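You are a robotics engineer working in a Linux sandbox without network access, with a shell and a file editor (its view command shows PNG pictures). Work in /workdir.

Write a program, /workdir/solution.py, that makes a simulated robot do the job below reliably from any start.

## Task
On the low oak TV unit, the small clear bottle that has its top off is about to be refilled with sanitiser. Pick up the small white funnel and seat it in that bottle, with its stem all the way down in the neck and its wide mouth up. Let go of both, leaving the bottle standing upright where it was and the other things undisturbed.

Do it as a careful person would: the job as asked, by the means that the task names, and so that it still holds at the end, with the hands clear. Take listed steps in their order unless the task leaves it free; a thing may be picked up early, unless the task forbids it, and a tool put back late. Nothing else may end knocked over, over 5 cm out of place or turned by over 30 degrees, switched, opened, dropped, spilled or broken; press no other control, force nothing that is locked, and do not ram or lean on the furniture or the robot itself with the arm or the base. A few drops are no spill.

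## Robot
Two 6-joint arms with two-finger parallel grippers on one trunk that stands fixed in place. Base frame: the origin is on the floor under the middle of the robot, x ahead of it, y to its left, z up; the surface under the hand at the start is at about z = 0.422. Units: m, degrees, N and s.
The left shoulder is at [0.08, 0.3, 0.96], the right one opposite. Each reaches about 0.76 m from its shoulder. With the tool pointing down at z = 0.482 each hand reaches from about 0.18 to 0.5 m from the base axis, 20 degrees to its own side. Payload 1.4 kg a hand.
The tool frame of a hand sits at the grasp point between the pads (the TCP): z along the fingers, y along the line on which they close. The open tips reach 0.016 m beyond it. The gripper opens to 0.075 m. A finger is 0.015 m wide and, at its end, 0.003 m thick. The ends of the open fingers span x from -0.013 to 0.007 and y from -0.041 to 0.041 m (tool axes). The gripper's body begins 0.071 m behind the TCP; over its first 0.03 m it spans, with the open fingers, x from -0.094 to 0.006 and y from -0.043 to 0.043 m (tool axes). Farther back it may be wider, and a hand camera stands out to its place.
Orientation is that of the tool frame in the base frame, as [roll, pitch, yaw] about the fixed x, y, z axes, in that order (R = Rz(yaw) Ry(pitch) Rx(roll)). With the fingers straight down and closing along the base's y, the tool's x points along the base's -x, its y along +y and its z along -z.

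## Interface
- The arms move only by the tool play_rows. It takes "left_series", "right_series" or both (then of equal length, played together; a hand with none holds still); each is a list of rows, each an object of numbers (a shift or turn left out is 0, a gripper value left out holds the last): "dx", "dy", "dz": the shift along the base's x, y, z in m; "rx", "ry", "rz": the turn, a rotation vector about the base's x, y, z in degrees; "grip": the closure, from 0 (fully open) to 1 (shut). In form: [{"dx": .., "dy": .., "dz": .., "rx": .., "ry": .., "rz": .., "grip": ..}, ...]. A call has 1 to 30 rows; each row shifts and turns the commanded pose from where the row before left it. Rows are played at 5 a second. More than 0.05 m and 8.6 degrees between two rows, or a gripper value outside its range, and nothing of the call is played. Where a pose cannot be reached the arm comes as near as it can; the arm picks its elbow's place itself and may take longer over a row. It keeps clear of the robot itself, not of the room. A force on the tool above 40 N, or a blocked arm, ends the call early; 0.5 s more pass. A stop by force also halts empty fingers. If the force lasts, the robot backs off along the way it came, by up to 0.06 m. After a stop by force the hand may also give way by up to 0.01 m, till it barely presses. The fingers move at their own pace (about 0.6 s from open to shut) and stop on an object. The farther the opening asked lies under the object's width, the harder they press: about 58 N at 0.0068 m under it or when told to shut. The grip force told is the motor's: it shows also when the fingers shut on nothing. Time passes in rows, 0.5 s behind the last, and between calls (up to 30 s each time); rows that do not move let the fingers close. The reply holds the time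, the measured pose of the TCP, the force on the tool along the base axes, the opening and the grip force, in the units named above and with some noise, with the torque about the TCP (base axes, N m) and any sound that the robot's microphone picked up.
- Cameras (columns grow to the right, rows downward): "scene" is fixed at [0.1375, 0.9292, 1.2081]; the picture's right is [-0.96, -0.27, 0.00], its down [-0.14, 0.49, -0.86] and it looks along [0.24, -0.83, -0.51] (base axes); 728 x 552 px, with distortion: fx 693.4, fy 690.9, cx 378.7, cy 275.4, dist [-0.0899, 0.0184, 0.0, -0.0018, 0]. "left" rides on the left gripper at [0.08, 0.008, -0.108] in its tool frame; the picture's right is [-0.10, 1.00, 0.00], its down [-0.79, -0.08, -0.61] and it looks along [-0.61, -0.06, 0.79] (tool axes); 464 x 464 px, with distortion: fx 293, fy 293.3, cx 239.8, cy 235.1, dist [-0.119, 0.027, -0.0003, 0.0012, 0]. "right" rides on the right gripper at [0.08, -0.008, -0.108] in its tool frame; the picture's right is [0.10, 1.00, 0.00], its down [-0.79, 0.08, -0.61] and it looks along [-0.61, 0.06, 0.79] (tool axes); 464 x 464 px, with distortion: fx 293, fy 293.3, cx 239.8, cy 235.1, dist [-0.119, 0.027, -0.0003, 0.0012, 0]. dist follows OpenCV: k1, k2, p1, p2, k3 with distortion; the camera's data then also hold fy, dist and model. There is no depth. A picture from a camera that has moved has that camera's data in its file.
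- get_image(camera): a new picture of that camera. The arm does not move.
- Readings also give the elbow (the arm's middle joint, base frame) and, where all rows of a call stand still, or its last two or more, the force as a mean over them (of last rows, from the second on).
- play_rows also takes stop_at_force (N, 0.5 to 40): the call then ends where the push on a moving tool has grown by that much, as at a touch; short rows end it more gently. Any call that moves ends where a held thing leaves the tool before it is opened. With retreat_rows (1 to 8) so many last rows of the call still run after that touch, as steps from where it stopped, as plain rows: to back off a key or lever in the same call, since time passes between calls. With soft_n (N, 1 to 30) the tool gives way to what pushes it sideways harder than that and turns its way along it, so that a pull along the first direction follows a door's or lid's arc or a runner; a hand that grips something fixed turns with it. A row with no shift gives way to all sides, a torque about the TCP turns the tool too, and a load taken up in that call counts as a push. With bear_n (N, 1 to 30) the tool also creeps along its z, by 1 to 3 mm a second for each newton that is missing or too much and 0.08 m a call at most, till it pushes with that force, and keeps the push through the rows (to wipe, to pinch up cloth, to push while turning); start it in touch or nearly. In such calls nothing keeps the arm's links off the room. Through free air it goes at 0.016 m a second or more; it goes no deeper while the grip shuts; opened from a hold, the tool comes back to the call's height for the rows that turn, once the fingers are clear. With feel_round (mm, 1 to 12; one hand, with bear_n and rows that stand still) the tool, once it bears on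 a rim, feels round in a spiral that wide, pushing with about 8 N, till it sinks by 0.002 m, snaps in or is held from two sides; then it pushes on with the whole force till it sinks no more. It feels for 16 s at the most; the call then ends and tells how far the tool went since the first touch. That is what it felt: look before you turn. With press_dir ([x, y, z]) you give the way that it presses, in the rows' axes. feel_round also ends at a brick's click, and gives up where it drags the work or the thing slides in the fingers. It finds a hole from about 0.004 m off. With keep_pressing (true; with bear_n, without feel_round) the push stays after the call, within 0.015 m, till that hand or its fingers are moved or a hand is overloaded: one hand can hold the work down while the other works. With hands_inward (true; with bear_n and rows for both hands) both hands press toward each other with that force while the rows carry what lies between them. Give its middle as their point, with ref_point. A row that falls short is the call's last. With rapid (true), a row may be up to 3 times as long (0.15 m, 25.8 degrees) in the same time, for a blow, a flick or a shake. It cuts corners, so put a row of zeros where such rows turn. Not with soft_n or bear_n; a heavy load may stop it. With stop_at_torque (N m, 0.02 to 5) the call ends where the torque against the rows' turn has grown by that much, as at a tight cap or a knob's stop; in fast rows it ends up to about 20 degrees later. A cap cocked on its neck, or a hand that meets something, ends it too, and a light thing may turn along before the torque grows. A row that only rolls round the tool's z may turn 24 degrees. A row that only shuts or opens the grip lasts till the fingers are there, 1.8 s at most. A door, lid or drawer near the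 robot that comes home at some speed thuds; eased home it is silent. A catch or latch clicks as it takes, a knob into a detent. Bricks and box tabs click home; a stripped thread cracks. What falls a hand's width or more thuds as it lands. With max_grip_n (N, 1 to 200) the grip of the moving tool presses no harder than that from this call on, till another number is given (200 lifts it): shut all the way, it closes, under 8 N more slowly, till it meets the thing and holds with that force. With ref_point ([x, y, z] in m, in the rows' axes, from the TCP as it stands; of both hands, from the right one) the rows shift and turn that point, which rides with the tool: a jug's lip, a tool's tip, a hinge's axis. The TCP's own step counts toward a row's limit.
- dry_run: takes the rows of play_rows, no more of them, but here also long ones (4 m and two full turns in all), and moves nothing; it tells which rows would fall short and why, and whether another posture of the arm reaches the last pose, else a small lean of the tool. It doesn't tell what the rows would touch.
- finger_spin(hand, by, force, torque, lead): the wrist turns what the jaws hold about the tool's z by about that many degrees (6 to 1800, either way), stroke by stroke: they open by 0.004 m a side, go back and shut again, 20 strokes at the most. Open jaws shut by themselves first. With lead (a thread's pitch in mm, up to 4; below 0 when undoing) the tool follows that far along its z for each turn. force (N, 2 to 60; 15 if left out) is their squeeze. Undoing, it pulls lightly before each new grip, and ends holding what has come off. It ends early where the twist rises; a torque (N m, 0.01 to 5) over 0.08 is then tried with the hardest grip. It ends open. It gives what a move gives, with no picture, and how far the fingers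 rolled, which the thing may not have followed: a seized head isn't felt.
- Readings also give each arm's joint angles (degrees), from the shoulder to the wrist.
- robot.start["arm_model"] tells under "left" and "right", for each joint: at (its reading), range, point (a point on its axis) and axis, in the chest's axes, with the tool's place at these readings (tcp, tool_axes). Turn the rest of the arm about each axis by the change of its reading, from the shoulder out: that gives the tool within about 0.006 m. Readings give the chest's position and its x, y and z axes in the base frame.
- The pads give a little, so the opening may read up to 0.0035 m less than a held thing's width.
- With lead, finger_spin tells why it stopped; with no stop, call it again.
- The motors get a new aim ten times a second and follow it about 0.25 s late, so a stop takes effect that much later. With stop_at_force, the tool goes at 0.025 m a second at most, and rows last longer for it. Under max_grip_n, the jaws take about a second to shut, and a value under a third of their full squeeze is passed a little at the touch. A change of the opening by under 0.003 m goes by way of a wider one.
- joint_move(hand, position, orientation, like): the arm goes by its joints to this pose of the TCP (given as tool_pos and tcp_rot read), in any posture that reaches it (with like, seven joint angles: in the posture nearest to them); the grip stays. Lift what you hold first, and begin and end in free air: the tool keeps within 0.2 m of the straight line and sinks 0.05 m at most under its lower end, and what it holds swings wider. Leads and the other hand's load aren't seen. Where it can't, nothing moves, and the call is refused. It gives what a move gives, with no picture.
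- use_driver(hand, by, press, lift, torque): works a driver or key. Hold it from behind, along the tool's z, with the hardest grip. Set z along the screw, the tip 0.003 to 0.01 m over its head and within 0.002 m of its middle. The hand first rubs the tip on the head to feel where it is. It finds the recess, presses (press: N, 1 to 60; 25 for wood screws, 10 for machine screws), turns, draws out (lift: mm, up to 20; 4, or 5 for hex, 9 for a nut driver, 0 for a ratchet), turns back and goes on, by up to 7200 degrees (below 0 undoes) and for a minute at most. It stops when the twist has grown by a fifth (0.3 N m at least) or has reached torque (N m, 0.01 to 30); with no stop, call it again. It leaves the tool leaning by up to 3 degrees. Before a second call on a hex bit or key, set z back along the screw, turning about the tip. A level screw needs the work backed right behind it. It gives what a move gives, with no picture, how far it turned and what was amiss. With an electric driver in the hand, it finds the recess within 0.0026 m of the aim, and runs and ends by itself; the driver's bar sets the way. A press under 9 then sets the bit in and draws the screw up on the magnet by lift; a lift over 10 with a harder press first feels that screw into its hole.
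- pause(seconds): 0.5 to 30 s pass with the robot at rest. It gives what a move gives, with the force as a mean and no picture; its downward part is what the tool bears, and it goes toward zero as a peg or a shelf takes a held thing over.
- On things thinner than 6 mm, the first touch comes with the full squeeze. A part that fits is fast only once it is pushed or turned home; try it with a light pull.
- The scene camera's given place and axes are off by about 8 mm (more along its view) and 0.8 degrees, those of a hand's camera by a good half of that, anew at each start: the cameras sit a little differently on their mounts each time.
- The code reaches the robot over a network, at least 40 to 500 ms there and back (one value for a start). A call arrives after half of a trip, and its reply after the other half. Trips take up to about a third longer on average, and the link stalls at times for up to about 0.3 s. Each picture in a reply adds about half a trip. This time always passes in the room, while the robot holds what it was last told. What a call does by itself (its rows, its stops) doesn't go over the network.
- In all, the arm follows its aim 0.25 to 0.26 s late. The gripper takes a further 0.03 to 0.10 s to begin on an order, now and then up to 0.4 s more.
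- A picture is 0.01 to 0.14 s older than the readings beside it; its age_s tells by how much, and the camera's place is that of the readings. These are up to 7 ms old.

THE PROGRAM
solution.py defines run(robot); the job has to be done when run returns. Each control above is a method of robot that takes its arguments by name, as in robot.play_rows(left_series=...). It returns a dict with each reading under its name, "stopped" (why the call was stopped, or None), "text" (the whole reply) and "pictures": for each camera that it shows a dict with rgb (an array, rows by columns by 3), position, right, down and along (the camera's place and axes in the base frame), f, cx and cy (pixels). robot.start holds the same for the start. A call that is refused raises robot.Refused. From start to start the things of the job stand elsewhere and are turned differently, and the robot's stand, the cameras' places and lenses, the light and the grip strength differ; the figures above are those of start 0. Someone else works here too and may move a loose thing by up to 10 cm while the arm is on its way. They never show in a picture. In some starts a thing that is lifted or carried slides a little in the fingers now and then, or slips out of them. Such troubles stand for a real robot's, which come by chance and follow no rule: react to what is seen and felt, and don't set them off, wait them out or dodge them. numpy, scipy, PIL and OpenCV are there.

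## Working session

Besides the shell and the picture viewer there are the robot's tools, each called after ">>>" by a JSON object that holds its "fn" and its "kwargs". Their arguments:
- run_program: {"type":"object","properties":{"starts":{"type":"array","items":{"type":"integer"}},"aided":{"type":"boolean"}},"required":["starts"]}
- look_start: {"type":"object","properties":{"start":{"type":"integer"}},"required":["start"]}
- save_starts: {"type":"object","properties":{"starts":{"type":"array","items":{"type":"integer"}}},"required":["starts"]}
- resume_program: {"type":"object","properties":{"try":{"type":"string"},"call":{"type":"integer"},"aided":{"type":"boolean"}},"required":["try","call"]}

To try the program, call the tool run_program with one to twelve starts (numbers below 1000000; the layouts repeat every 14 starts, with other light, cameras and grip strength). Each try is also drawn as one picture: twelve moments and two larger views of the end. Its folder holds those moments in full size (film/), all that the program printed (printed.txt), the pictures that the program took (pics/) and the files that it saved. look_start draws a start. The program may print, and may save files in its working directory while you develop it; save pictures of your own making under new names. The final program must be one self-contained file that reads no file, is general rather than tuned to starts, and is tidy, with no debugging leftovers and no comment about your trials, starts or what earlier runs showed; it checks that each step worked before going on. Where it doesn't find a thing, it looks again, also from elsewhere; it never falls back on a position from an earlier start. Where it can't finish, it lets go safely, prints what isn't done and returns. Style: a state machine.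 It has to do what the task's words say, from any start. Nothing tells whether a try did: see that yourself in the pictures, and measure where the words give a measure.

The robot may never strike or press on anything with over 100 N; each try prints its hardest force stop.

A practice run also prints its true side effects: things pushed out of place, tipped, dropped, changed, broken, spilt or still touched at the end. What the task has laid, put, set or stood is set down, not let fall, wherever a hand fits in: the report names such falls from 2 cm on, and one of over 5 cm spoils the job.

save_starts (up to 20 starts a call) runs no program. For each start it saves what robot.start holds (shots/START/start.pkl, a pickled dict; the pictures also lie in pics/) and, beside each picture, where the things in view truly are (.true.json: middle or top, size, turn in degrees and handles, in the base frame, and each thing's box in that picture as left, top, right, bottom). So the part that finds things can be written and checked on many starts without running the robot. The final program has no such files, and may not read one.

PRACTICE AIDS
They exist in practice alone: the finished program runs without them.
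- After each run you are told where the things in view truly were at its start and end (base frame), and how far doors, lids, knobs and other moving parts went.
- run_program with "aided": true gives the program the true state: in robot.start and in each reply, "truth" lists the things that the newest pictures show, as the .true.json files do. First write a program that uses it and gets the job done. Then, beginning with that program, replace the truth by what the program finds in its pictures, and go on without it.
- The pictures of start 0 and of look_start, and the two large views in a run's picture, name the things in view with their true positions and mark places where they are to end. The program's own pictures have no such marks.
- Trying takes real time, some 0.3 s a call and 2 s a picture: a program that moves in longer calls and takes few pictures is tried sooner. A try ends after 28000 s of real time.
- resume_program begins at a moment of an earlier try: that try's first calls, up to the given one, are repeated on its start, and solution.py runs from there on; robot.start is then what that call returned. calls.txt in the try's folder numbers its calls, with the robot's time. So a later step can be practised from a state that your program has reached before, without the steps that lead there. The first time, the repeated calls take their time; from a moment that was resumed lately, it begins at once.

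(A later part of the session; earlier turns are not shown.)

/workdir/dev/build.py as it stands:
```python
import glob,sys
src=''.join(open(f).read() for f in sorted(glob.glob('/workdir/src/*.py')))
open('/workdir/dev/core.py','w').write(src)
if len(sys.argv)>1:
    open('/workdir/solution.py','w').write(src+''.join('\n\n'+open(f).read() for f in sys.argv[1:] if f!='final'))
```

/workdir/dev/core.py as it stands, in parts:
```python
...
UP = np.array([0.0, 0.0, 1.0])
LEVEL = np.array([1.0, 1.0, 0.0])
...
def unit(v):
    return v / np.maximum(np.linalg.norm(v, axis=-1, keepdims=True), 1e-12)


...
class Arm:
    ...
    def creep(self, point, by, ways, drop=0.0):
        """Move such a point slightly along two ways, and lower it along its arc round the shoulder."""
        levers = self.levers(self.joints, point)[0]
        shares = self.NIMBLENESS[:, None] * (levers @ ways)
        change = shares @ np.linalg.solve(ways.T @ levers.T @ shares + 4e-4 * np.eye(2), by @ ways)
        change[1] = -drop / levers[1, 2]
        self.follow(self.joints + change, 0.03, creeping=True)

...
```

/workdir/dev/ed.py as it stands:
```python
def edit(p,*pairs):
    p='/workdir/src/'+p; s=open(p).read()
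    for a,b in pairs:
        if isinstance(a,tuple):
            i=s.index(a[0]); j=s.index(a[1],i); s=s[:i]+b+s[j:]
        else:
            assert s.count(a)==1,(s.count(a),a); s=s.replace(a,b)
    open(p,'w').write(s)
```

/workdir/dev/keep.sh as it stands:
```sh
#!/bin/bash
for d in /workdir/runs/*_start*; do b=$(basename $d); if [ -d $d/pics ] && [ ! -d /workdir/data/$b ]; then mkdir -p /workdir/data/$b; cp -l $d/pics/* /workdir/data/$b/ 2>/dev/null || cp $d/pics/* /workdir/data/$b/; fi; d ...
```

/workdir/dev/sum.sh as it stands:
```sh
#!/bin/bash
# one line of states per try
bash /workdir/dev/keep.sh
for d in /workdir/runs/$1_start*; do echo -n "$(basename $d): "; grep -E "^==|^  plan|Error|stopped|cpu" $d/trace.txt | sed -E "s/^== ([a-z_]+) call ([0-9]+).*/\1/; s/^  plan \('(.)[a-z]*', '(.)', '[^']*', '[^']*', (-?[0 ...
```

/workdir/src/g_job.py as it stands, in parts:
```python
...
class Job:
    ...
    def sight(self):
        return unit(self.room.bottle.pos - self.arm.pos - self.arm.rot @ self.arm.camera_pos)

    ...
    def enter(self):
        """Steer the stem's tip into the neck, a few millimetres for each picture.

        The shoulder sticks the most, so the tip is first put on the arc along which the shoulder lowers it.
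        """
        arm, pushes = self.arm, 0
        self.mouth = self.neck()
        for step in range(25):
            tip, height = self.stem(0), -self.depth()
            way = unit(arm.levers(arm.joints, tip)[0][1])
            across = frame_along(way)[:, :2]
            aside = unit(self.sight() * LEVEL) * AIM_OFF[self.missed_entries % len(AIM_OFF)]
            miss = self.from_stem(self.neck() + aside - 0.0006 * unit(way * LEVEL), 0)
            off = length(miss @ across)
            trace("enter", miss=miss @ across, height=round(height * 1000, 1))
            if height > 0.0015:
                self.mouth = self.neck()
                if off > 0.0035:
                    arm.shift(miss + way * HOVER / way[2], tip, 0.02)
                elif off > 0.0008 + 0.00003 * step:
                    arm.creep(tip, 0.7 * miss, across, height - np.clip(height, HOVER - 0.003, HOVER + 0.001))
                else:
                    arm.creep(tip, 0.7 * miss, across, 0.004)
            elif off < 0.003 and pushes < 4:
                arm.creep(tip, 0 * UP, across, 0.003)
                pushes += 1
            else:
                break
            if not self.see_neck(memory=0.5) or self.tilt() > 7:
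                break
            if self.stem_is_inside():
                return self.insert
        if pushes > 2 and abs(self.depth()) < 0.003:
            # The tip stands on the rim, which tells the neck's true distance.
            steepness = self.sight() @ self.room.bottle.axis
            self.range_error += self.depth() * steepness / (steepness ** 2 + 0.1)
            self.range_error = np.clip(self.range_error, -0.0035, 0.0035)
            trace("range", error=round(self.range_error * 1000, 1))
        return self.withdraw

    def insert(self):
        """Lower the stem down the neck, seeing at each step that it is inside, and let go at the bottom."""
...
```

```bash
cd /workdir; grep -vE "follow|  neck|  enter" runs/020_start16/trace.txt | cut -c1-210 | sed -n 1,75p
```

```text
== survey call 0 t=0 left [349.1 179.5 808.4] gap 74.9 held None
  room F [529.7 108.7 469.5][0.0 0.0] B [620.2 -86.5 513.0][0.0 0.0] ['[623.2 54.3 546.0]', '[561.1 -4.5 546.0]', '[406.9 -160.3 622.0]', '[406.9 -160.3 672.0]'] (-44, np.float64(0.592))  TF[530, 112, 445] t0 T
== choose call 13 t=24 left [312.2 330.0 799.9] gap 74.9 held None
  cost total 15.7 rest 15.7
  plan ('left', 'A', '[-3.2 0.0 2.6]', '[-61.6 0.0 -78.8]', 38, '[454.6 45.2 469.5][0.0 0.0]')
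== approach call 13 t=24 left [312.2 330.0 799.9] gap 74.9 held None
  #15 find_near F 0.90 [526.0 109.1 457.8][1.7 1.6] d[-3.7 0.5 -11.7]  TF[530, 112, 445] t0 TB[621, -85] t0
== reach call 15 t=59 left [498.8 121.4 547.8] gap 74.9 held None
  cost total 15.8 rest 15.8
  plan ('left', 'A', '[-3.2 0.0 2.6]', '[-61.6 0.0 -78.8]', 38, '[453.6 48.1 469.5][0.0 0.0]')
  #19 track F 0.12 [542.9 100.4 453.9][-9.4 2.9] d[14.2 -11.1 -4.4]  TF[520, 50, 435] t66 TB[621, -85] t0
== recover call 19 t=72 left [500.5 122.6 538.2] gap 61.0 held None
== survey call 23 t=80 left [475.4 135.3 613.6] gap 75.1 held None
  room F [525.5 69.5 444.2]<yaw 93 tilt 67> B [624.5 -87.4 513.0][0.0 0.0] ['[629.5 56.4 546.0]', '[566.0 -3.7 546.0]', '[410.4 -164.8 622.0]', '[410.4 -164.8 672.0]'] (-44, np.float64(0.598))  TF[522, 51, 435]
== choose call 34 t=102 left [311.7 328.9 800.4] gap 75.1 held None
  cost total 20.3 rest 15.9
  plan ('left', 'B', '[2.8 21.4 15.1]', '[-41.8 45.4 -78.7]', 28, '[457.6 41.2 469.5][0.0 0.0]')
== approach call 34 t=102 left [311.7 328.9 800.4] gap 75.1 held None
  #36 find_near F 0.91 [517.2 68.5 434.7]<yaw 99 tilt 66> d[-8.3 -1.1 -9.5]  TF[522, 51, 435] t67 TB[621, -85] t0
== reach call 36 t=137 left [491.5 88.9 543.6] gap 75.1 held None
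  cost total 18.3 rest 14.6
  plan ('left', 'B', '[1.1 21.4 15.9]', '[-27.5 45.4 -84.7]', 18, '[449.6 38.2 469.5][0.0 0.0]')
  #40 track F 0.89 [517.7 67.4 434.2]<yaw 98 tilt 68> d[0.2 0.9 -0.9]  TF[522, 51, 435] t67 TB[621, -85] t0
  #42 track F 0.81 [518.0 67.6 434.1]<yaw 98 tilt 67> d[0.4 -0.9 0.2]  TF[522, 51, 435] t67 TB[621, -85] t0
  #44 track F 0.76 [519.0 67.4 434.1]<yaw 99 tilt 67> d[1.0 -0.1 -0.0]  TF[522, 51, 435] t67 TB[621, -85] t0
  #46 track F 0.81 [519.6 67.0 433.9]<yaw 99 tilt 67> d[0.6 -0.4 -0.2]  TF[522, 51, 435] t67 TB[621, -85] t0
== grip call 46 t=162 left [505.5 61.2 455.0] gap 21.5 held None
  grip miss [-2.4 -1.4 0.8]
  #49 track F 0.81 [519.5 66.9 434.0]<yaw 99 tilt 67> d[-0.2 -0.1 0.1]  TF[522, 51, 435] t67 TB[621, -85] t0
  grip miss [-0.6 -0.3 -0.6]
  shut gap 0.0044
  #55 track F 0.76 [517.6 67.1 451.9]<yaw 100 tilt 67> d[-0.7 -0.6 0.3]  TF[519, 49, 452] t67 TB[621, -85] t0
== carry call 55 t=175 left [506.1 60.8 473.5] gap 4.4 held [1.0 20.3 15.2]<yaw 120 tilt 150>
  stopped why py", line 564, in play
    raise Stopped(reply["stopped"] or "out of reach")
<run_path>.Stopped: stopped in row 6 (left hand): the held thing left the tool; the commanded pose is now the measured one

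== rethink call 56 t=180 left [508.1 59.6 514.3] gap 0.2 held [1.0 20.3 15.2]<yaw 120 tilt 150>
== recover call 56 t=180 left [508.1 59.6 514.3] gap 0.2 held [1.0 20.3 15.2]<yaw 120 tilt 150>
== survey call 61 t=191 left [475.8 96.6 575.8] gap 75.0 held None
  room F [495.9 99.0 422.0]<yaw 0 tilt 180> B [626.8 -86.9 513.0][0.0 0.0] ['[629.6 56.7 546.0]', '[565.8 -3.9 546.0]', '[410.9 -162.2 622.0]', '[410.9 -162.2 672.0]'] (-44, np.float64(0.598))  TF[491, 101, 445
== choose call 73 t=214 left [311.5 330.7 801.0] gap 75.0 held None
  cost total 25.5 rest 20.1
  plan ('left', 'C', '[27.2 0.0 33.3]', '[78.8 0.0 61.6]', -128, '[449.9 26.7 444.8]<yaw -120 tilt 108>')
== approach call 73 t=214 left [311.5 330.7 801.0] gap 75.0 held None
  #75 find_near F 0.99 [489.5 96.9 408.5]<yaw -109 tilt 178> d[-6.3 -2.1 -13.5]  TF[491, 101, 445] t180 TB[621, -85] t0
== reach call 75 t=251 left [451.9 118.2 538.9] gap 75.0 held None
  cost total 24.6 rest 19.5
  plan ('left', 'C', '[27.2 0.0 33.3]', '[78.8 0.0 61.6]', -128, '[444.9 28.6 444.8]<yaw -120 tilt 108>')
  #79 track F 0.98 [491.0 101.2 408.0]<yaw 138 tilt 180> d[0.1 0.4 -0.3]  TF[491, 101, 445] t180 TB[621, -85] t0
  #81 track F 0.97 [492.1 99.6 408.4]<yaw -37 tilt 180> d[0.6 -1.1 0.1]  TF[491, 101, 445] t180 TB[621, -85] t0
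  #83 track F 0.89 [492.0 99.0 408.6]<yaw 130 tilt 180> d[0.1 -0.7 0.3]  TF[491, 101, 445] t180 TB[621, -85] t0
  #85 track F 0.86 [491.9 97.6 409.3]<yaw 133 tilt 180> d[-0.4 -1.2 0.6]  TF[491, 101, 445] t180 TB[621, -85] t0
== grip call 85 t=277 left [482.3 102.9 449.3] gap 18.4 held None
  grip miss [-2.4 -0.8 0.0]
  shut gap 0.0081
  #91 track F 0.95 [497.0 97.8 428.4]<yaw -55 tilt 180> d[-2.4 2.0 -4.9]  TF[495, 101, 464] t180 TB[621, -85] t0
== carry call 91 t=286 left [488.9 101.3 473.1] gap 8.1 held [30.6 -0.0 33.8]<yaw -0 tilt 53>
  #94 track F 0.96 [436.1 52.9 524.3]<yaw -120 tilt 108> d[-0.3 0.2 0.8]  TF[445, 74, 537] t107 TB[621, -85] t0
== set_down call 94 t=295 left [452.3 89.9 544.5] gap 8.7 held [30.9 -0.1 33.0]<yaw -0 tilt 54>
  #96 track F 0.98 [443.4 29.2 461.3]<yaw -120 tilt 108> d[0.1 -0.1 -0.3]  TF[453, 54, 473] t107 TB[621, -85] t0
  #98 track F 0.96 [443.2 28.9 439.7]<yaw -121 tilt 107> d[-0.2 0.0 0.3]  TF[453, 53, 452] t107 TB[621, -85] t0
== survey call 103 t=314 left [451.9 100.3 524.3] gap 75.0 held None
  room F [451.1 38.8 444.2]<yaw -120 tilt 67> B [623.3 -84.3 513.0][0.0 0.0] ['[627.5 57.2 546.0]', '[563.4 -0.9 546.0]', '[398.1 -160.2 622.0]', '[398.1 -160.2 672.0]'] (-46, np.float64(0.582))  TF[459, 55, 43
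== choose call 114 t=337 left [310.3 330.0 800.0] gap 75.0 held None
  cost total 8.4 rest 0.0
  plan ('right', 'B', '[2.8 -21.4 15.1]', '[-41.8 -45.4 -78.7]', 28, '[623.3 -84.3 538.5][0.0 0.0]')
== approach call 115 t=369 right [280.0 -299.3 800.1] gap 75.0 held None
  #118 find_near F 0.95 [446.2 36.4 438.6]<yaw -132 tilt 66> d[-4.9 -2.4 -5.6]  TF[459, 55, 435] t67 TB[621, -85] t0
== reach call 118 t=377 right [402.6 36.3 538.6] gap 75.0 held None
  cost total 6.9 rest 0.0
  plan ('right', 'B', '[2.8 -21.4 15.1]', '[-41.8 -45.4 -78.7]', 28, '[619.6 -85.4 538.5][0.0 0.0]')
  #122 track F 0.90 [447.2 35.3 438.4]<yaw -133 tilt 66> d[-0.2 -2.5 -0.7]  TF[459, 55, 435] t67 TB[621, -85] t0
  #124 track F 0.77 [450.3 37.9 438.4]<yaw -132 tilt 68> d[0.9 0.2 -0.8]  TF[459, 55, 435] t67 TB[621, -85] t0
  #126 track F 0.77 [450.8 38.3 438.8]<yaw -133 tilt 68> d[0.7 0.7 0.5]  TF[459, 55, 435] t67 TB[621, -85] t0
```

View /workdir/runs/020_start16/film.png

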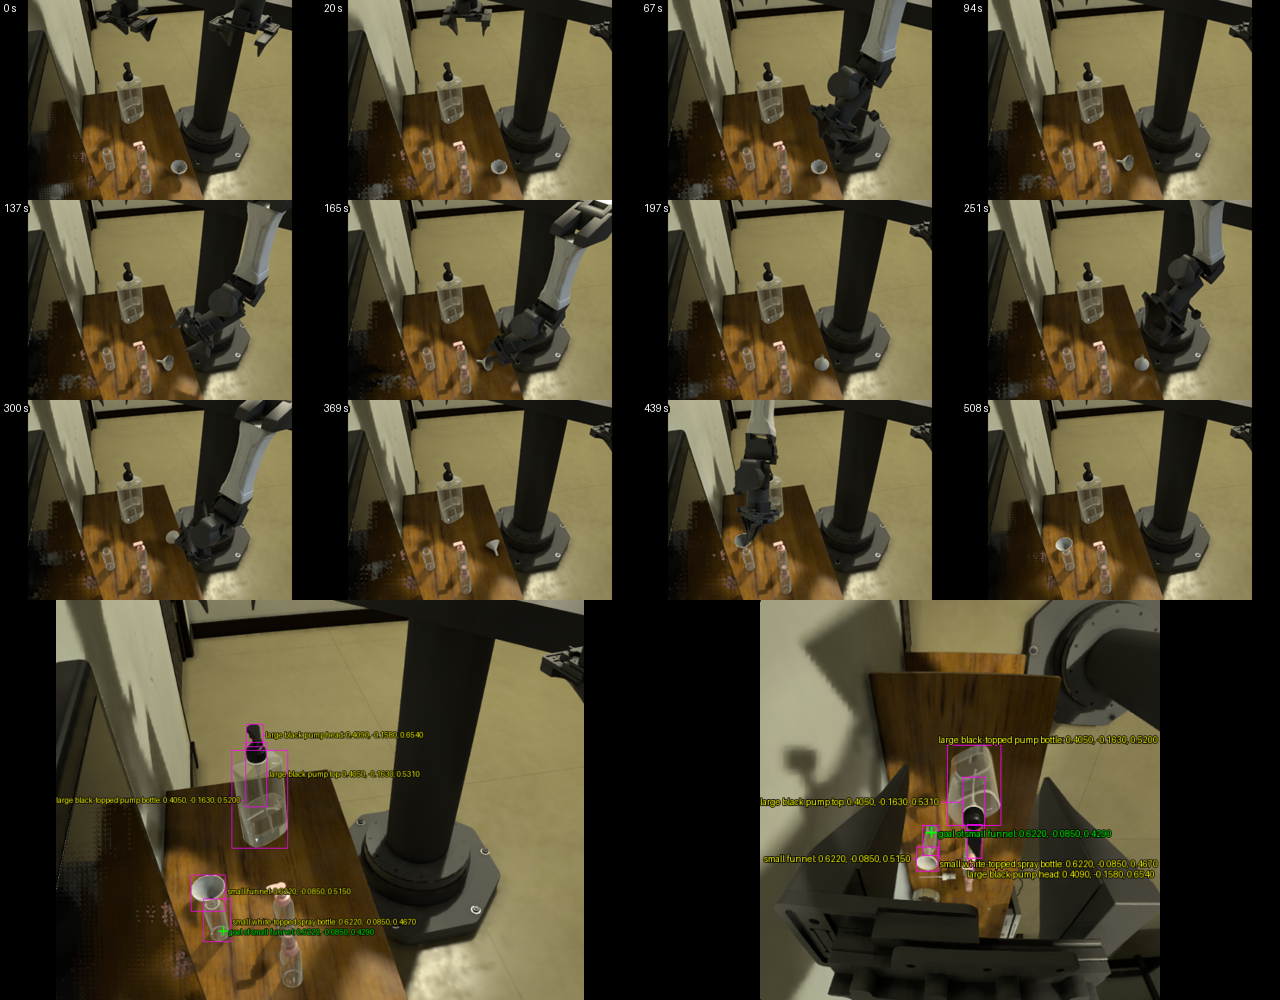

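```bash
cd /workdir; cat > /tmp/e2.py <<'E'
import sys; sys.path.insert(0,'/workdir/dev')
from ed import edit
edit('g_job.py',
 ("arm, pushes = self.arm, 0\n","arm, pushed_from = self.arm, []\n"),
 ("0.0006 * unit(way * LEVEL)","0.0003 * unit(way * LEVEL)"),
 ("""            elif off < 0.003 and pushes < 4:
                arm.creep(tip, 0 * UP, across, 0.003)
                pushes += 1
""","""            elif off < 0.003 and len(pushed_from) < 4:
                arm.creep(tip, 0 * UP, across, 0.003)
                pushed_from.append(height)
"""),
 (("        if pushes > 2 and abs","            self.range_error = np.clip"),
"""        if len(pushed_from) > 2:
            # The tip has stood on the rim, which tells the neck's true distance.
            steepness = self.sight() @ self.room.bottle.axis
            self.range_error -= np.median(pushed_from[1:]) * steepness / (steepness ** 2 + 0.1)
"""))
E
python3 /tmp/e2.py && python3 dev/build.py dev/hook.py
```

```text
(no output)
```

>>> {"fn": "run_program", "kwargs": {"starts": [24,28,29,31,32,33,34,35,36,37], "aided": true}}

```text
start 24: the program ran to its end; ended at 436 s after 123 calls; force stops 0; side effects: funnel tipped; picture: runs/021_start24/film.png
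truly, at the start (base frame, m): small funnel middle [0.545, 0.07, 0.445], turned 173.0 degrees; small white-topped spray bottle middle [0.452, -0.163, 0.467], turned 140.0 degrees; large black pump head middle [0.409, -0.229, 0.654], slid to -0.0 (shut 0.0, open 0.014); large black pump top middle [0.405, -0.234, 0.531], turned 165.0 degrees; large black-topped pump bottle middle [0.405, -0.234, 0.52], turned 165.0 degrees; small pink pump middle [0.565, -0.075, 0.533], slid to -0.0 (shut 0.0, open 0.006); pink pump top middle [0.561, -0.072, 0.474], turned -41.0 degrees; small pink-topped lotion bottle middle [0.561, -0.072, 0.467], turned -41.0 degrees; pink spray button middle [0.623, -0.014, 0.533], slid to -0.0 (shut 0.0, open 0.005); clear spray cover middle [0.623, -0.014, 0.529], turned -35.0 degrees; pink spray top middle [0.623, -0.014, 0.475], turned -35.0 degrees; small pink-topped spray bottle middle [0.623, -0.014, 0.467], turned -35.0 degrees
truly, at the end (base frame, m): small funnel middle [0.536, -0.022, 0.435], turned 173.0 degrees; small white-topped spray bottle middle [0.452, -0.163, 0.467], turned 140.0 degrees; large black pump head middle [0.409, -0.229, 0.654], slid to -0.0 (shut 0.0, open 0.014); large black pump top middle [0.405, -0.234, 0.531], turned 165.0 degrees; large black-topped pump bottle middle [0.405, -0.234, 0.52], turned 165.0 degrees; small pink pump middle [0.565, -0.075, 0.533], slid to -0.0 (shut 0.0, open 0.006)
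truly, parts that move: large black pump head slides from 0 (shut) to 14 (open) mm: -0 at the start, -0 to -0 on the way, -0 at the end; small pink pump slides from 0 (shut) to 6 (open) mm: -0 at the start, -0 to -0 on the way, -0 at the end; pink spray button slides from 0 (shut) to 5 (open) mm: -0 at the start, -0 to -0 on the way, -0 at the end; white spray button slides from 0 (shut) to 5 (open) mm: -0 at the start, -0 to -0 on the way, -0 at the end
    ^^^^^^^^^^^^^^^^^^^^^^^^^^^^^^^
RuntimeError: dev abort

start 28: the program ran to its end; ended at 204 s after 86 calls; force stops 0; side effects: none; picture: runs/021_start28/film.png
truly, at the start (base frame, m): small funnel middle [0.536, 0.137, 0.445], turned -7.0 degrees; small white-topped spray bottle middle [0.486, -0.017, 0.467], turned -60.0 degrees; large black pump head middle [0.409, -0.158, 0.654], slid to -0.0 (shut 0.0, open 0.014); large black pump top middle [0.405, -0.163, 0.531], turned 165.0 degrees; large black-topped pump bottle middle [0.405, -0.163, 0.52], turned 165.0 degrees; small pink pump middle [0.565, -0.005, 0.533], slid to -0.0 (shut 0.0, open 0.006); pink pump top middle [0.561, -0.001, 0.474], turned -41.0 degrees; pink spray button middle [0.623, 0.057, 0.533], slid to -0.0 (shut 0.0, open 0.005); clear spray cover middle [0.623, 0.057, 0.529], turned -35.0 degrees; small pink-topped lotion bottle middle [0.561, -0.001, 0.467], turned -41.0 degrees; pink spray top middle [0.623, 0.057, 0.475], turned -35.0 degrees; small pink-topped spray bottle middle [0.623, 0.057, 0.467], turned -35.0 degrees
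truly, at the end (base frame, m): small funnel middle [0.487, -0.017, 0.515], turned 29.0 degrees; small white-topped spray bottle middle [0.487, -0.017, 0.467], turned -60.0 degrees; large black pump head middle [0.409, -0.158, 0.654], slid to -0.0 (shut 0.0, open 0.014); large black pump top middle [0.405, -0.163, 0.531], turned 165.0 degrees; large black-topped pump bottle middle [0.405, -0.163, 0.52], turned 165.0 degrees
truly, parts that move: large black pump head slides from 0 (shut) to 14 (open) mm: -0 at the start, -0 to -0 on the way, -0 at the end; small pink pump slides from 0 (shut) to 6 (open) mm: -0 at the start, -0 to -0 on the way, -0 at the end; pink spray button slides from 0 (shut) to 5 (open) mm: -0 at the start, -0 to -0 on the way, -0 at the end; white spray button slides from 0 (shut) to 5 (open) mm: -0 at the start, -0 to -0 on the way, -0 at the end
Done: the funnel is seated in the bottle.

start 29: the program ran to its end; ended at 191 s after 127 calls; force stops 0; side effects: none; picture: runs/021_start29/film.png
truly, at the start (base frame, m): small funnel middle [0.474, 0.052, 0.445], turned 33.0 degrees; small white-topped spray bottle middle [0.354, -0.067, 0.467], turned 18.0 degrees; large black pump head middle [0.409, -0.158, 0.654], slid to -0.0 (shut 0.0, open 0.014); large black pump top middle [0.405, -0.163, 0.531], turned 165.0 degrees; large black-topped pump bottle middle [0.405, -0.163, 0.52], turned 165.0 degrees; small pink pump middle [0.565, -0.005, 0.533], slid to -0.0 (shut 0.0, open 0.006); pink pump top middle [0.561, -0.001, 0.474], turned -41.0 degrees; pink spray button middle [0.623, 0.057, 0.533], slid to -0.0 (shut 0.0, open 0.005); clear spray cover middle [0.623, 0.057, 0.529], turned -35.0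 degrees; pink spray top middle [0.623, 0.057, 0.475], turned -35.0 degrees; small pink-topped lotion bottle middle [0.561, -0.001, 0.467], turned -41.0 degrees; small pink-topped spray bottle middle [0.623, 0.057, 0.467], turned -35.0 degrees
truly, at the end (base frame, m): small funnel middle [0.354, -0.068, 0.515], turned 9.0 degrees; small white-topped spray bottle middle [0.354, -0.068, 0.467], turned 18.0 degrees; large black pump head middle [0.409, -0.158, 0.654], slid to -0.0 (shut 0.0, open 0.014); large black pump top middle [0.405, -0.163, 0.531], turned 165.0 degrees; large black-topped pump bottle middle [0.405, -0.163, 0.52], turned 165.0 degrees
truly, parts that move: large black pump head slides from 0 (shut) to 14 (open) mm: -0 at the start, -0 to -0 on the way, -0 at the end; small pink pump slides from 0 (shut) to 6 (open) mm: -0 at the start, -0 to -0 on the way, -0 at the end; pink spray button slides from 0 (shut) to 5 (open) mm: -0 at the start, -0 to -0 on the way, -0 at the end; white spray button slides from 0 (shut) to 5 (open) mm: -0 at the start, -0 to -0 on the way, -0 at the end
Done: the funnel is seated in the bottle.

start 31: the program ran to its end; ended at 240 s after 108 calls; force stops 0; side effects: none; picture: runs/021_start31/film.png
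truly, at the start (base frame, m): small funnel middle [0.511, -0.025, 0.445], turned -47.0 degrees; small white-topped spray bottle middle [0.435, 0.063, 0.467], turned -90.0 degrees; large black pump head middle [0.409, -0.158, 0.654], slid to -0.0 (shut 0.0, open 0.014); large black pump top middle [0.405, -0.163, 0.531], turned 165.0 degrees; large black-topped pump bottle middle [0.405, -0.163, 0.52], turned 165.0 degrees; pink spray button middle [0.623, 0.057, 0.533], slid to -0.0 (shut 0.0, open 0.005); clear spray cover middle [0.623, 0.057, 0.529], turned -35.0 degrees; small pink pump middle [0.565, -0.005, 0.533], slid to -0.0 (shut 0.0, open 0.006); pink spray top middle [0.623, 0.057, 0.475], turned -35.0 degrees; pink pump top middle [0.561, -0.001, 0.474], turned -41.0 degrees; small pink-topped spray bottle middle [0.623, 0.057, 0.467], turned -35.0 degrees; small pink-topped lotion bottle middle [0.561, -0.001, 0.467], turned -41.0 degrees
truly, at the end (base frame, m): small funnel middle [0.436, 0.063, 0.515], turned 177.0 degrees; small white-topped spray bottle middle [0.436, 0.063, 0.467], turned -89.0 degrees; large black pump head middle [0.409, -0.158, 0.654], slid to -0.0 (shut 0.0, open 0.014); large black pump top middle [0.405, -0.163, 0.531], turned 165.0 degrees; large black-topped pump bottle middle [0.405, -0.163, 0.52], turned 165.0 degrees
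truly, parts that move: large black pump head slides from 0 (shut) to 14 (open) mm: -0 at the start, -0 to -0 on the way, -0 at the end; pink spray button slides from 0 (shut) to 5 (open) mm: -0 at the start, -0 to -0 on the way, -0 at the end; small pink pump slides from 0 (shut) to 6 (open) mm: -0 at the start, -0 to -0 on the way, -0 at the end; white spray button slides from 0 (shut) to 5 (open) mm: -0 at the start, -0 to -0 on the way, -0 at the end
Done: the funnel is seated in the bottle.

start 32: the program ran to its end; ended at 120 s after 55 calls; force stops 0; side effects: none; picture: runs/021_start32/film.png
truly, at the start (base frame, m): small funnel middle [0.589, 0.19, 0.445], turned -132.0 degrees; small white-topped spray bottle middle [0.453, -0.035, 0.467], turned -133.0 degrees; large black pump head middle [0.409, -0.158, 0.654], slid to -0.0 (shut 0.0, open 0.014); large black pump top middle [0.405, -0.163, 0.531], turned 165.0 degrees; large black-topped pump bottle middle [0.405, -0.163, 0.52], turned 165.0 degrees; small pink pump middle [0.565, -0.005, 0.533], slid to -0.0 (shut 0.0, open 0.006); pink pump top middle [0.561, -0.001, 0.474], turned -41.0 degrees; pink spray button middle [0.623, 0.057, 0.533], slid to -0.0 (shut 0.0, open 0.005); clear spray cover middle [0.623, 0.057, 0.529], turned -35.0 degrees; small pink-topped lotion bottle middle [0.561, -0.001, 0.467], turned -41.0 degrees; pink spray top middle [0.623, 0.057, 0.475], turned -35.0 degrees; small pink-topped spray bottle middle [0.623, 0.057, 0.467], turned -35.0 degrees
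truly, at the end (base frame, m): small funnel middle [0.452, -0.035, 0.515], turned 178.0 degrees; small white-topped spray bottle middle [0.453, -0.035, 0.467], turned -133.0 degrees; large black pump head middle [0.409, -0.158, 0.654], slid to -0.0 (shut 0.0, open 0.014); large black pump top middle [0.405, -0.163, 0.531], turned 165.0 degrees; large black-topped pump bottle middle [0.405, -0.163, 0.52], turned 165.0 degrees
truly, parts that move: large black pump head slides from 0 (shut) to 14 (open) mm: -0 at the start, -0 to -0 on the way, -0 at the end; small pink pump slides from 0 (shut) to 6 (open) mm: -0 at the start, -0 to -0 on the way, -0 at the end; pink spray button slides from 0 (shut) to 5 (open) mm: -0 at the start, -0 to -0 on the way, -0 at the end; white spray button slides from 0 (shut) to 5 (open) mm: -0 at the start, -0 to -0 on the way, -0 at the end
Done: the funnel is seated in the bottle.

start 33: the program ran to its end; ended at 128 s after 61 calls; force stops 0; side effects: none; picture: runs/021_start33/film.png
truly, at the start (base frame, m): small funnel middle [0.444, 0.035, 0.445], turned 91.0 degrees; small white-topped spray bottle middle [0.541, -0.094, 0.467], turned 49.0 degrees; large black pump head middle [0.373, -0.193, 0.654], slid to -0.0 (shut 0.0, open 0.014); large black pump top middle [0.37, -0.199, 0.531], turned 165.0 degrees; large black-topped pump bottle middle [0.37, -0.199, 0.52], turned 165.0 degrees; small pink pump middle [0.529, -0.04, 0.533], slid to -0.0 (shut 0.0, open 0.006); pink spray button middle [0.587, 0.022, 0.533], slid to -0.0 (shut 0.0, open 0.005); clear spray cover middle [0.587, 0.022, 0.529], turned -35.0 degrees; pink pump top middle [0.525, -0.037, 0.474], turned -41.0 degrees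; pink spray top middle [0.587, 0.022, 0.475], turned -35.0 degrees; small pink-topped lotion bottle middle [0.525, -0.037, 0.467], turned -41.0 degrees; small pink-topped spray bottle middle [0.587, 0.022, 0.467], turned -35.0 degrees
truly, at the end (base frame, m): small funnel middle [0.541, -0.094, 0.515], turned 159.0 degrees; small white-topped spray bottle middle [0.541, -0.094, 0.467], turned 49.0 degrees; large black pump head middle [0.373, -0.193, 0.654], slid to -0.0 (shut 0.0, open 0.014); large black pump top middle [0.37, -0.199, 0.531], turned 165.0 degrees; large black-topped pump bottle middle [0.37, -0.199, 0.52], turned 165.0 degrees; small pink pump middle [0.529, -0.04, 0.533], slid to -0.0 (shut 0.0, open 0.006)
truly, parts that move: large black pump head slides from 0 (shut) to 14 (open) mm: -0 at the start, -0 to -0 on the way, -0 at the end; small pink pump slides from 0 (shut) to 6 (open) mm: -0 at the start, -0 to -0 on the way, -0 at the end; pink spray button slides from 0 (shut) to 5 (open) mm: -0 at the start, -0 to -0 on the way, -0 at the end; white spray button slides from 0 (shut) to 5 (open) mm: -0 at the start, -0 to -0 on the way, -0 at the end
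Done: the funnel is seated in the bottle.

start 34: the program ran to its end; ended at 131 s after 66 calls; force stops 0; side effects: none; picture: runs/021_start34/film.png
truly, at the start (base frame, m): small funnel middle [0.473, 0.064, 0.445], turned 59.0 degrees; small white-topped spray bottle middle [0.414, -0.107, 0.467], turned -81.0 degrees; large black pump head middle [0.373, -0.193, 0.654], slid to -0.0 (shut 0.0, open 0.014); large black pump top middle [0.37, -0.199, 0.531], turned 165.0 degrees; large black-topped pump bottle middle [0.37, -0.199, 0.52], turned 165.0 degrees; small pink pump middle [0.529, -0.04, 0.533], slid to -0.0 (shut 0.0, open 0.006); pink spray button middle [0.587, 0.022, 0.533], slid to -0.0 (shut 0.0, open 0.005); clear spray cover middle [0.587, 0.022, 0.529], turned -35.0 degrees; pink pump top middle [0.525, -0.037, 0.474], turned -41.0 degrees; pink spray top middle [0.587, 0.022, 0.475], turned -35.0 degrees; small pink-topped lotion bottle middle [0.525, -0.037, 0.467], turned -41.0 degrees; small pink-topped spray bottle middle [0.587, 0.022, 0.467], turned -35.0 degrees
truly, at the end (base frame, m): small funnel middle [0.414, -0.107, 0.515], turned -10.0 degrees; small white-topped spray bottle middle [0.414, -0.107, 0.467], turned -81.0 degrees; large black pump head middle [0.373, -0.193, 0.654], slid to -0.0 (shut 0.0, open 0.014); large black pump top middle [0.37, -0.199, 0.531], turned 165.0 degrees; large black-topped pump bottle middle [0.37, -0.199, 0.52], turned 165.0 degrees; small pink pump middle [0.529, -0.04, 0.533], slid to -0.0 (shut 0.0, open 0.006)
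truly, parts that move: large black pump head slides from 0 (shut) to 14 (open) mm: -0 at the start, -0 to -0 on the way, -0 at the end; small pink pump slides from 0 (shut) to 6 (open) mm: -0 at the start, -0 to -0 on the way, -0 at the end; pink spray button slides from 0 (shut) to 5 (open) mm: -0 at the start, -0 to -0 on the way, -0 at the end; white spray button slides from 0 (shut) to 5 (open) mm: -0 at the start, -0 to -0 on the way, -0 at the end
Done: the funnel is seated in the bottle.

start 35: the program ran to its end; ended at 124 s after 60 calls; force stops 0; side effects: none; picture: runs/021_start35/film.png
truly, at the start (base frame, m): small funnel middle [0.602, 0.188, 0.445], turned -130.0 degrees; small white-topped spray bottle middle [0.499, 0.015, 0.467], turned -10.0 degrees; large black pump head middle [0.409, -0.158, 0.654], slid to -0.0 (shut 0.0, open 0.014); large black pump top middle [0.405, -0.163, 0.531], turned 165.0 degrees; large black-topped pump bottle middle [0.405, -0.163, 0.52], turned 165.0 degrees; small pink pump middle [0.565, -0.005, 0.533], slid to -0.0 (shut 0.0, open 0.006); pink pump top middle [0.561, -0.001, 0.474], turned -41.0 degrees; small pink-topped lotion bottle middle [0.561, -0.001, 0.467], turned -41.0 degrees; pink spray button middle [0.623, 0.057, 0.533], slid to -0.0 (shut 0.0, open 0.005); clear spray cover middle [0.623, 0.057, 0.529], turned -35.0 degrees; pink spray top middle [0.623, 0.057, 0.475], turned -35.0 degrees; small pink-topped spray bottle middle [0.623, 0.057, 0.467], turned -35.0 degrees
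truly, at the end (base frame, m): small funnel middle [0.498, 0.015, 0.515], turned -139.0 degrees; small white-topped spray bottle middle [0.499, 0.015, 0.467], turned -10.0 degrees; large black pump head middle [0.409, -0.158, 0.654], slid to -0.0 (shut 0.0, open 0.014); large black pump top middle [0.405, -0.163, 0.531], turned 165.0 degrees; large black-topped pump bottle middle [0.405, -0.163, 0.52], turned 165.0 degrees
truly, parts that move: large black pump head slides from 0 (shut) to 14 (open) mm: -0 at the start, -0 to -0 on the way, -0 at the end; small pink pump slides from 0 (shut) to 6 (open) mm: -0 at the start, -0 to -0 on the way, -0 at the end; pink spray button slides from 0 (shut) to 5 (open) mm: -0 at the start, -0 to -0 on the way, -0 at the end; white spray button slides from 0 (shut) to 5 (open) mm: -0 at the start, -0 to -0 on the way, -0 at the end
Done: the funnel is seated in the bottle.

start 36: the program ran to its end; ended at 288 s after 168 calls; force stops 0; side effects: none; picture: runs/021_start36/film.png
truly, at the start (base frame, m): small funnel middle [0.423, -0.023, 0.445], turned -144.0 degrees; small white-topped spray bottle middle [0.556, -0.091, 0.467], turned -59.0 degrees; large black pump head middle [0.373, -0.193, 0.654], slid to -0.0 (shut 0.0, open 0.014); large black pump top middle [0.37, -0.199, 0.531], turned 165.0 degrees; large black-topped pump bottle middle [0.37, -0.199, 0.52], turned 165.0 degrees; small pink pump middle [0.529, -0.04, 0.533], slid to -0.0 (shut 0.0, open 0.006); pink spray button middle [0.587, 0.022, 0.533], slid to -0.0 (shut 0.0, open 0.005); clear spray cover middle [0.587, 0.022, 0.529], turned -35.0 degrees; pink pump top middle [0.525, -0.037, 0.474], turned -41.0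 degrees; pink spray top middle [0.587, 0.022, 0.475], turned -35.0 degrees; small pink-topped lotion bottle middle [0.525, -0.037, 0.467], turned -41.0 degrees; small pink-topped spray bottle middle [0.587, 0.022, 0.467], turned -35.0 degrees
truly, at the end (base frame, m): small funnel middle [0.557, -0.092, 0.515], turned -76.0 degrees; small white-topped spray bottle middle [0.557, -0.091, 0.467], turned -59.0 degrees; large black pump head middle [0.373, -0.193, 0.654], slid to -0.0 (shut 0.0, open 0.014); large black pump top middle [0.37, -0.199, 0.531], turned 165.0 degrees; large black-topped pump bottle middle [0.37, -0.199, 0.52], turned 165.0 degrees; small pink pump middle [0.529, -0.04, 0.533], slid to -0.0 (shut 0.0, open 0.006)
truly, parts that move: large black pump head slides from 0 (shut) to 14 (open) mm: -0 at the start, -0 to -0 on the way, -0 at the end; small pink pump slides from 0 (shut) to 6 (open) mm: -0 at the start, -0 to -0 on the way, -0 at the end; pink spray button slides from 0 (shut) to 5 (open) mm: -0 at the start, -0 to -0 on the way, -0 at the end; white spray button slides from 0 (shut) to 5 (open) mm: -0 at the start, -0 to -0 on the way, -0 at the end
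Done: the funnel is seated in the bottle.

start 37: the program ran to its end; ended at 358 s after 88 calls; force stops 0; side effects: funnel tipped; funnel was dragged, not carried; picture: runs/021_start37/film.png
truly, at the start (base frame, m): small funnel middle [0.56, 0.16, 0.445], turned -67.0 degrees; small white-topped spray bottle middle [0.477, 0.087, 0.467], turned 123.0 degrees; large black pump head middle [0.444, -0.123, 0.654], slid to -0.0 (shut 0.0, open 0.014); large black pump top middle [0.441, -0.128, 0.531], turned 165.0 degrees; large black-topped pump bottle middle [0.441, -0.128, 0.52], turned 165.0 degrees; small pink pump middle [0.6, 0.031, 0.533], slid to -0.0 (shut 0.0, open 0.006); pink pump top middle [0.596, 0.034, 0.474], turned -41.0 degrees; small pink-topped lotion bottle middle [0.596, 0.034, 0.467], turned -41.0 degrees; pink spray button middle [0.658, 0.092, 0.533], slid to -0.0 (shut 0.0, open 0.005); clear spray cover middle [0.658, 0.092, 0.529], turned -35.0 degrees; pink spray top middle [0.658, 0.092, 0.475], turned -35.0 degrees
truly, at the end (base frame, m): small funnel middle [0.634, 0.186, 0.435], turned -127.0 degrees; small white-topped spray bottle middle [0.477, 0.087, 0.467], turned 123.0 degrees; large black pump head middle [0.444, -0.123, 0.654], slid to -0.0 (shut 0.0, open 0.014); large black pump top middle [0.441, -0.128, 0.531], turned 165.0 degrees; large black-topped pump bottle middle [0.441, -0.128, 0.52], turned 165.0 degrees
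truly, parts that move: large black pump head slides from 0 (shut) to 14 (open) mm: -0 at the start, -0 to -0 on the way, -0 at the end; small pink pump slides from 0 (shut) to 6 (open) mm: -0 at the start, -0 to -0 on the way, -0 at the end; pink spray button slides from 0 (shut) to 5 (open) mm: -0 at the start, -0 to -0 on the way, -0 at the end; white spray button slides from 0 (shut) to 5 (open) mm: -0 at the start, -0 to -0 on the way, -0 at the end
Not done: the funnel is not seated in the bottle, as no hand can take it there.
```

```bash
cd /workdir; bash dev/sum.sh 021; grep -vE "follow|  neck|  enter" runs/021_start24/trace.txt | cut -c1-190 | sed -n 1,50p
```

```text
021_start24: survey choose (lB38>538) approach reach (lB38>538) recover survey choose (none) survey choose (none) survey choose (none) survey choose (lB48>538) approach reach (none) choose (none) survey choose (none) survey choose (none)     if _COUNT.get("survey", 0) > _MAX_SURVEYS or _COUNT.get("align", 0) > 9: raise RuntimeError("dev abort") RuntimeError: dev abort cpu 312 t=436
021_start28: survey choose (lA30>538) approach reach (lA30>538) recover survey choose (lB18>538) approach reach (lB8>538) grip carry align enter insert check finish cpu 82 t=199
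021_start29: survey choose (lA42>538) approach reach (lA42>538) grip carry align enter withdraw align enter withdraw enter withdraw enter insert check finish cpu 58 t=182
021_start31: survey choose (rA42>538) approach reach (rA42>538) recover survey choose (lB38>538) approach reach (lB38>538) grip carry align enter withdraw enter insert check finish cpu 93 t=231
021_start32: survey choose (lA42>538) approach reach (lA42>538) grip carry align enter insert check finish cpu 50 t=114
021_start33: survey choose (rA42>538) approach reach (rA38>538) grip carry align enter insert check finish cpu 49 t=123
021_start34: survey choose (lA46>538) approach reach (lA46>538) grip carry align enter insert check finish cpu 46 t=125
021_start35: survey choose (lA46>538) approach reach (lA42>538) grip carry align enter insert check finish cpu 43 t=118
021_start36: survey choose (rA38>538) approach reach (rA38>538) recover survey choose (rA38>538) approach reach (rA38>538) grip carry align enter withdraw align enter withdraw align enter insert check finish cpu 120 t=280
021_start37: survey choose (lA42>538) approach reach (lA38>538) recover survey choose (none) survey choose (none) survey choose (none) survey choose (none) give_up cpu 231 t=325
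== survey call 0 t=0 left [371.7 129.7 829.1] gap 75.0 held None
  room F [546.7 72.3 469.5][0.0 0.0] B [452.2 -161.3 513.0][0.0 0.0] ['[625.4 -12.7 546.0]', '[562.4 -71.0 546.0]', '[395.5 -233.9 622.0]', '[395.5 -233.9 672.0]'] (-44, np.float64(0.638))  
== choose call 13 t=23 left [311.6 329.0 800.8] gap 75.0 held None
  cost total 3.8 rest 0.0
  plan ('left', 'B', '[4.4 -21.4 14.1]', '[-54.9 -45.4 -70.2]', 38, '[452.2 -161.3 538.5][0.0 0.0]')
== approach call 13 t=23 left [311.6 329.0 800.8] gap 75.0 held None
  #15 find_near F 0.94 [545.8 66.6 464.7][-1.9 -2.1] d[-0.9 -5.7 -4.8]  TF[545, 70, 445] t0 TB[452, -163] t0
== reach call 15 t=58 left [510.2 113.3 548.9] gap 75.0 held None
  cost total 3.8 rest 0.0
  plan ('left', 'B', '[4.4 -21.4 14.1]', '[-54.9 -45.4 -70.2]', 38, '[448.6 -170.0 538.5][0.0 0.0]')
  #19 track F 0.96 [544.6 64.9 464.7][-0.2 -0.1] d[1.6 1.3 -0.6]  TF[545, 70, 445] t0 TB[452, -163] t0
  #21 track F 0.19 [553.4 56.7 470.0][4.5 -0.1] d[9.0 -8.1 5.3]  TF[536, -22, 435] t67 TB[452, -163] t0
== recover call 21 t=69 left [523.0 101.8 511.8] gap 22.0 held None
== survey call 25 t=78 left [493.8 124.1 583.1] gap 74.3 held None
  room F [555.8 6.7 444.2]<yaw 79 tilt 67> B [465.3 -160.4 513.0][0.0 0.0] ['[640.2 -6.0 546.0]', '[578.0 -65.5 546.0]', '[409.7 -228.8 622.0]', '[409.7 -228.8 672.0]', '[666.2 -28.8 546.0]'
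== choose call 36 t=99 left [312.5 329.5 799.6] gap 74.3 held None
  plan None
== survey call 36 t=99 left [312.5 329.5 799.6] gap 74.3 held None
  room F [539.6 2.7 444.2]<yaw 80 tilt 67> B [449.1 -156.8 513.0][0.0 0.0] ['[627.4 -13.2 546.0]', '[560.1 -65.8 546.0]', '[390.3 -225.0 622.0]', '[390.3 -225.0 672.0]'] (-46, np.float64(0.6
== choose call 53 t=164 left [310.8 329.5 800.6] gap 74.3 held None
  plan None
== survey call 53 t=164 left [310.8 329.5 800.6] gap 74.3 held None
  room F [539.7 2.3 444.2]<yaw 83 tilt 67> B [454.1 -162.6 513.0][0.0 0.0] ['[565.3 -71.4 546.0]', '[627.2 -11.3 546.0]', '[397.4 -229.7 622.0]', '[397.4 -229.7 672.0]'] (-44, np.float64(0.6
== choose call 70 t=230 left [312.1 329.2 799.8] gap 74.3 held None
  plan None
== survey call 70 t=230 left [312.1 329.2 799.8] gap 74.3 held None
  room F [533.6 4.4 444.2]<yaw 83 tilt 67> B [445.5 -156.7 513.0][0.0 0.0] ['[620.8 -12.2 546.0]', '[557.7 -71.6 546.0]', '[390.5 -223.1 622.0]', '[390.5 -223.1 672.0]'] (-46, np.float64(0.6
== choose call 87 t=295 left [310.7 330.6 799.0] gap 74.3 held None
  cost total 11.8 rest 0.0
  plan ('left', 'B', '[5.8 21.4 12.8]', '[-66.2 45.4 -59.6]', 48, '[445.5 -156.7 538.5][0.0 0.0]')
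== approach call 87 t=295 left [310.7 330.6 799.0] gap 74.3 held None
  #89 find_near F 0.94 [543.6 -7.0 441.1]<yaw 84 tilt 65> d[10.0 -11.4 -3.1]  TF[536, -22, 435] t67 TB[452, -163] t0
== reach call 89 t=330 left [502.4 18.3 543.4] gap 74.3 held None
  plan None
== choose call 89 t=330 left [502.4 18.3 543.4] gap 74.3 held None
  plan None
== survey call 89 t=330 left [502.4 18.3 543.4] gap 74.3 held None
  room F [546.9 6.6 444.2]<yaw 85 tilt 67> B [462.7 -157.1 513.0][0.0 0.0] ['[572.3 -66.7 546.0]', '[635.9 -5.3 546.0]', '[406.3 -222.3 622.0]', '[406.3 -222.3 672.0]'] (-44, np.float64(0.64
== choose call 106 t=370 left [311.5 329.6 799.7] gap 74.3 held None
  plan None
== survey call 106 t=370 left [311.5 329.6 799.7] gap 74.3 held None
  room F [546.0 4.0 444.2]<yaw 85 tilt 67> B [462.3 -162.9 513.0][0.0 0.0] ['[634.7 -7.6 546.0]', '[572.3 -68.7 546.0]', '[406.6 -227.9 622.0]', '[406.6 -227.9 672.0]'] (-43, np.float64(0.65
== choose call 123 t=436 left [311.3 329.2 799.7] gap 74.3 held None
  plan None
Traceback (most recent call last):
  File "solution.py", line 1500, in run
    _run(_Spy(robot))
    ~~~~^^^^^^^^^^^^^
  File "solution.py", line 1444, in run
    Job(robot).run()
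```

```bash
cd /workdir; grep -vE "follow|  neck|  enter" runs/021_start37/trace.txt | cut -c1-250 | sed -n 1,32p
```

```text
== survey call 0 t=0 left [356.4 241.7 799.5] gap 75.0 held None
  room F [562.7 152.6 469.5][0.0 0.0] B [479.5 79.8 513.0][0.0 0.0] ['[601.4 26.2 546.0]', '[661.7 81.4 546.0]', '[438.3 -134.0 622.0]', '[438.3 -134.0 672.0]'] (-46, np.float64(0.592))  TF[560, 160, 445] t0 TB[477, 87] t0
== choose call 13 t=28 left [311.1 330.9 801.3] gap 75.0 held None
  cost total 0.9 rest 0.0
  plan ('left', 'A', '[-3.2 0.0 2.6]', '[-66.9 0.0 -74.3]', 42, '[479.5 79.8 538.5][0.0 0.0]')
== approach call 13 t=28 left [311.1 330.9 801.3] gap 75.0 held None
  #15 find_near F 0.93 [555.9 157.1 463.2][1.7 2.3] d[-6.8 4.5 -6.3]  TF[560, 160, 445] t0 TB[477, 87] t0
== reach call 15 t=63 left [538.0 178.1 548.4] gap 75.0 held None
  cost total 1.0 rest 0.0
  plan ('left', 'A', '[-3.2 0.0 2.6]', '[-61.6 0.0 -78.8]', 38, '[475.3 87.7 538.5][0.0 0.0]')
  #19 track F 0.93 [558.3 161.4 462.9][-0.1 -0.2] d[-0.2 1.0 -0.1]  TF[560, 160, 445] t0 TB[477, 87] t0
  #21 track F 0.14 [554.7 150.4 470.9][0.7 -3.1] d[-3.5 -10.8 7.9]  TF[634, 186, 435] t67 TB[477, 87] t0
== recover call 21 t=75 left [543.8 176.9 510.2] gap 60.5 held None
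== survey call 25 t=85 left [517.5 199.0 583.0] gap 74.7 held None
  room F [631.8 164.8 444.2]<yaw -90 tilt 67> B [471.2 90.7 513.0][0.0 0.0] ['[589.1 34.6 546.0]', '[654.0 92.5 546.0]', '[425.6 -119.1 622.0]', '[425.6 -119.1 672.0]'] (-46, np.float64(0.572))  TF[634, 186, 435] t67 TB[477, 87] t0
== choose call 36 t=109 left [311.5 330.4 799.6] gap 74.7 held None
  plan None
== survey call 36 t=109 left [311.5 330.4 799.6] gap 74.7 held None
  room F [654.5 162.1 444.2]<yaw -96 tilt 67> B [490.0 87.9 513.0][0.0 0.0] ['[610.1 31.3 546.0]', '[676.9 87.7 546.0]', '[442.8 -127.8 622.0]', '[442.8 -127.8 672.0]'] (-48, np.float64(0.582))  TF[634, 186, 435] t67 TB[477, 87] t0
== choose call 53 t=181 left [311.2 330.2 799.5] gap 74.7 held None
  plan None
== survey call 53 t=181 left [311.2 330.2 799.5] gap 74.7 held None
  room F [652.2 162.8 444.2]<yaw -90 tilt 67> B [488.9 89.8 513.0][0.0 0.0] ['[607.6 32.1 546.0]', '[672.3 88.1 546.0]', '[442.3 -125.0 622.0]', '[442.3 -125.0 672.0]'] (-48, np.float64(0.578))  TF[634, 186, 435] t67 TB[477, 87] t0
== choose call 70 t=253 left [311.6 330.9 800.4] gap 74.7 held None
  plan None
== survey call 70 t=253 left [311.6 330.9 800.4] gap 74.7 held None
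  room F [658.1 167.0 444.2]<yaw -90 tilt 67> B [492.1 90.9 513.0][0.0 0.0] ['[613.4 34.6 546.0]', '[677.5 92.0 546.0]', '[445.2 -121.5 622.0]', '[445.2 -121.5 672.0]'] (-48, np.float64(0.582))  TF[634, 186, 435] t67 TB[477, 87] t0
== choose call 87 t=325 left [311.3 331.2 799.6] gap 74.7 held None
  plan None
== give_up call 87 t=325 left [311.3 331.2 799.6] gap 74.7 held None
cpu 231
```

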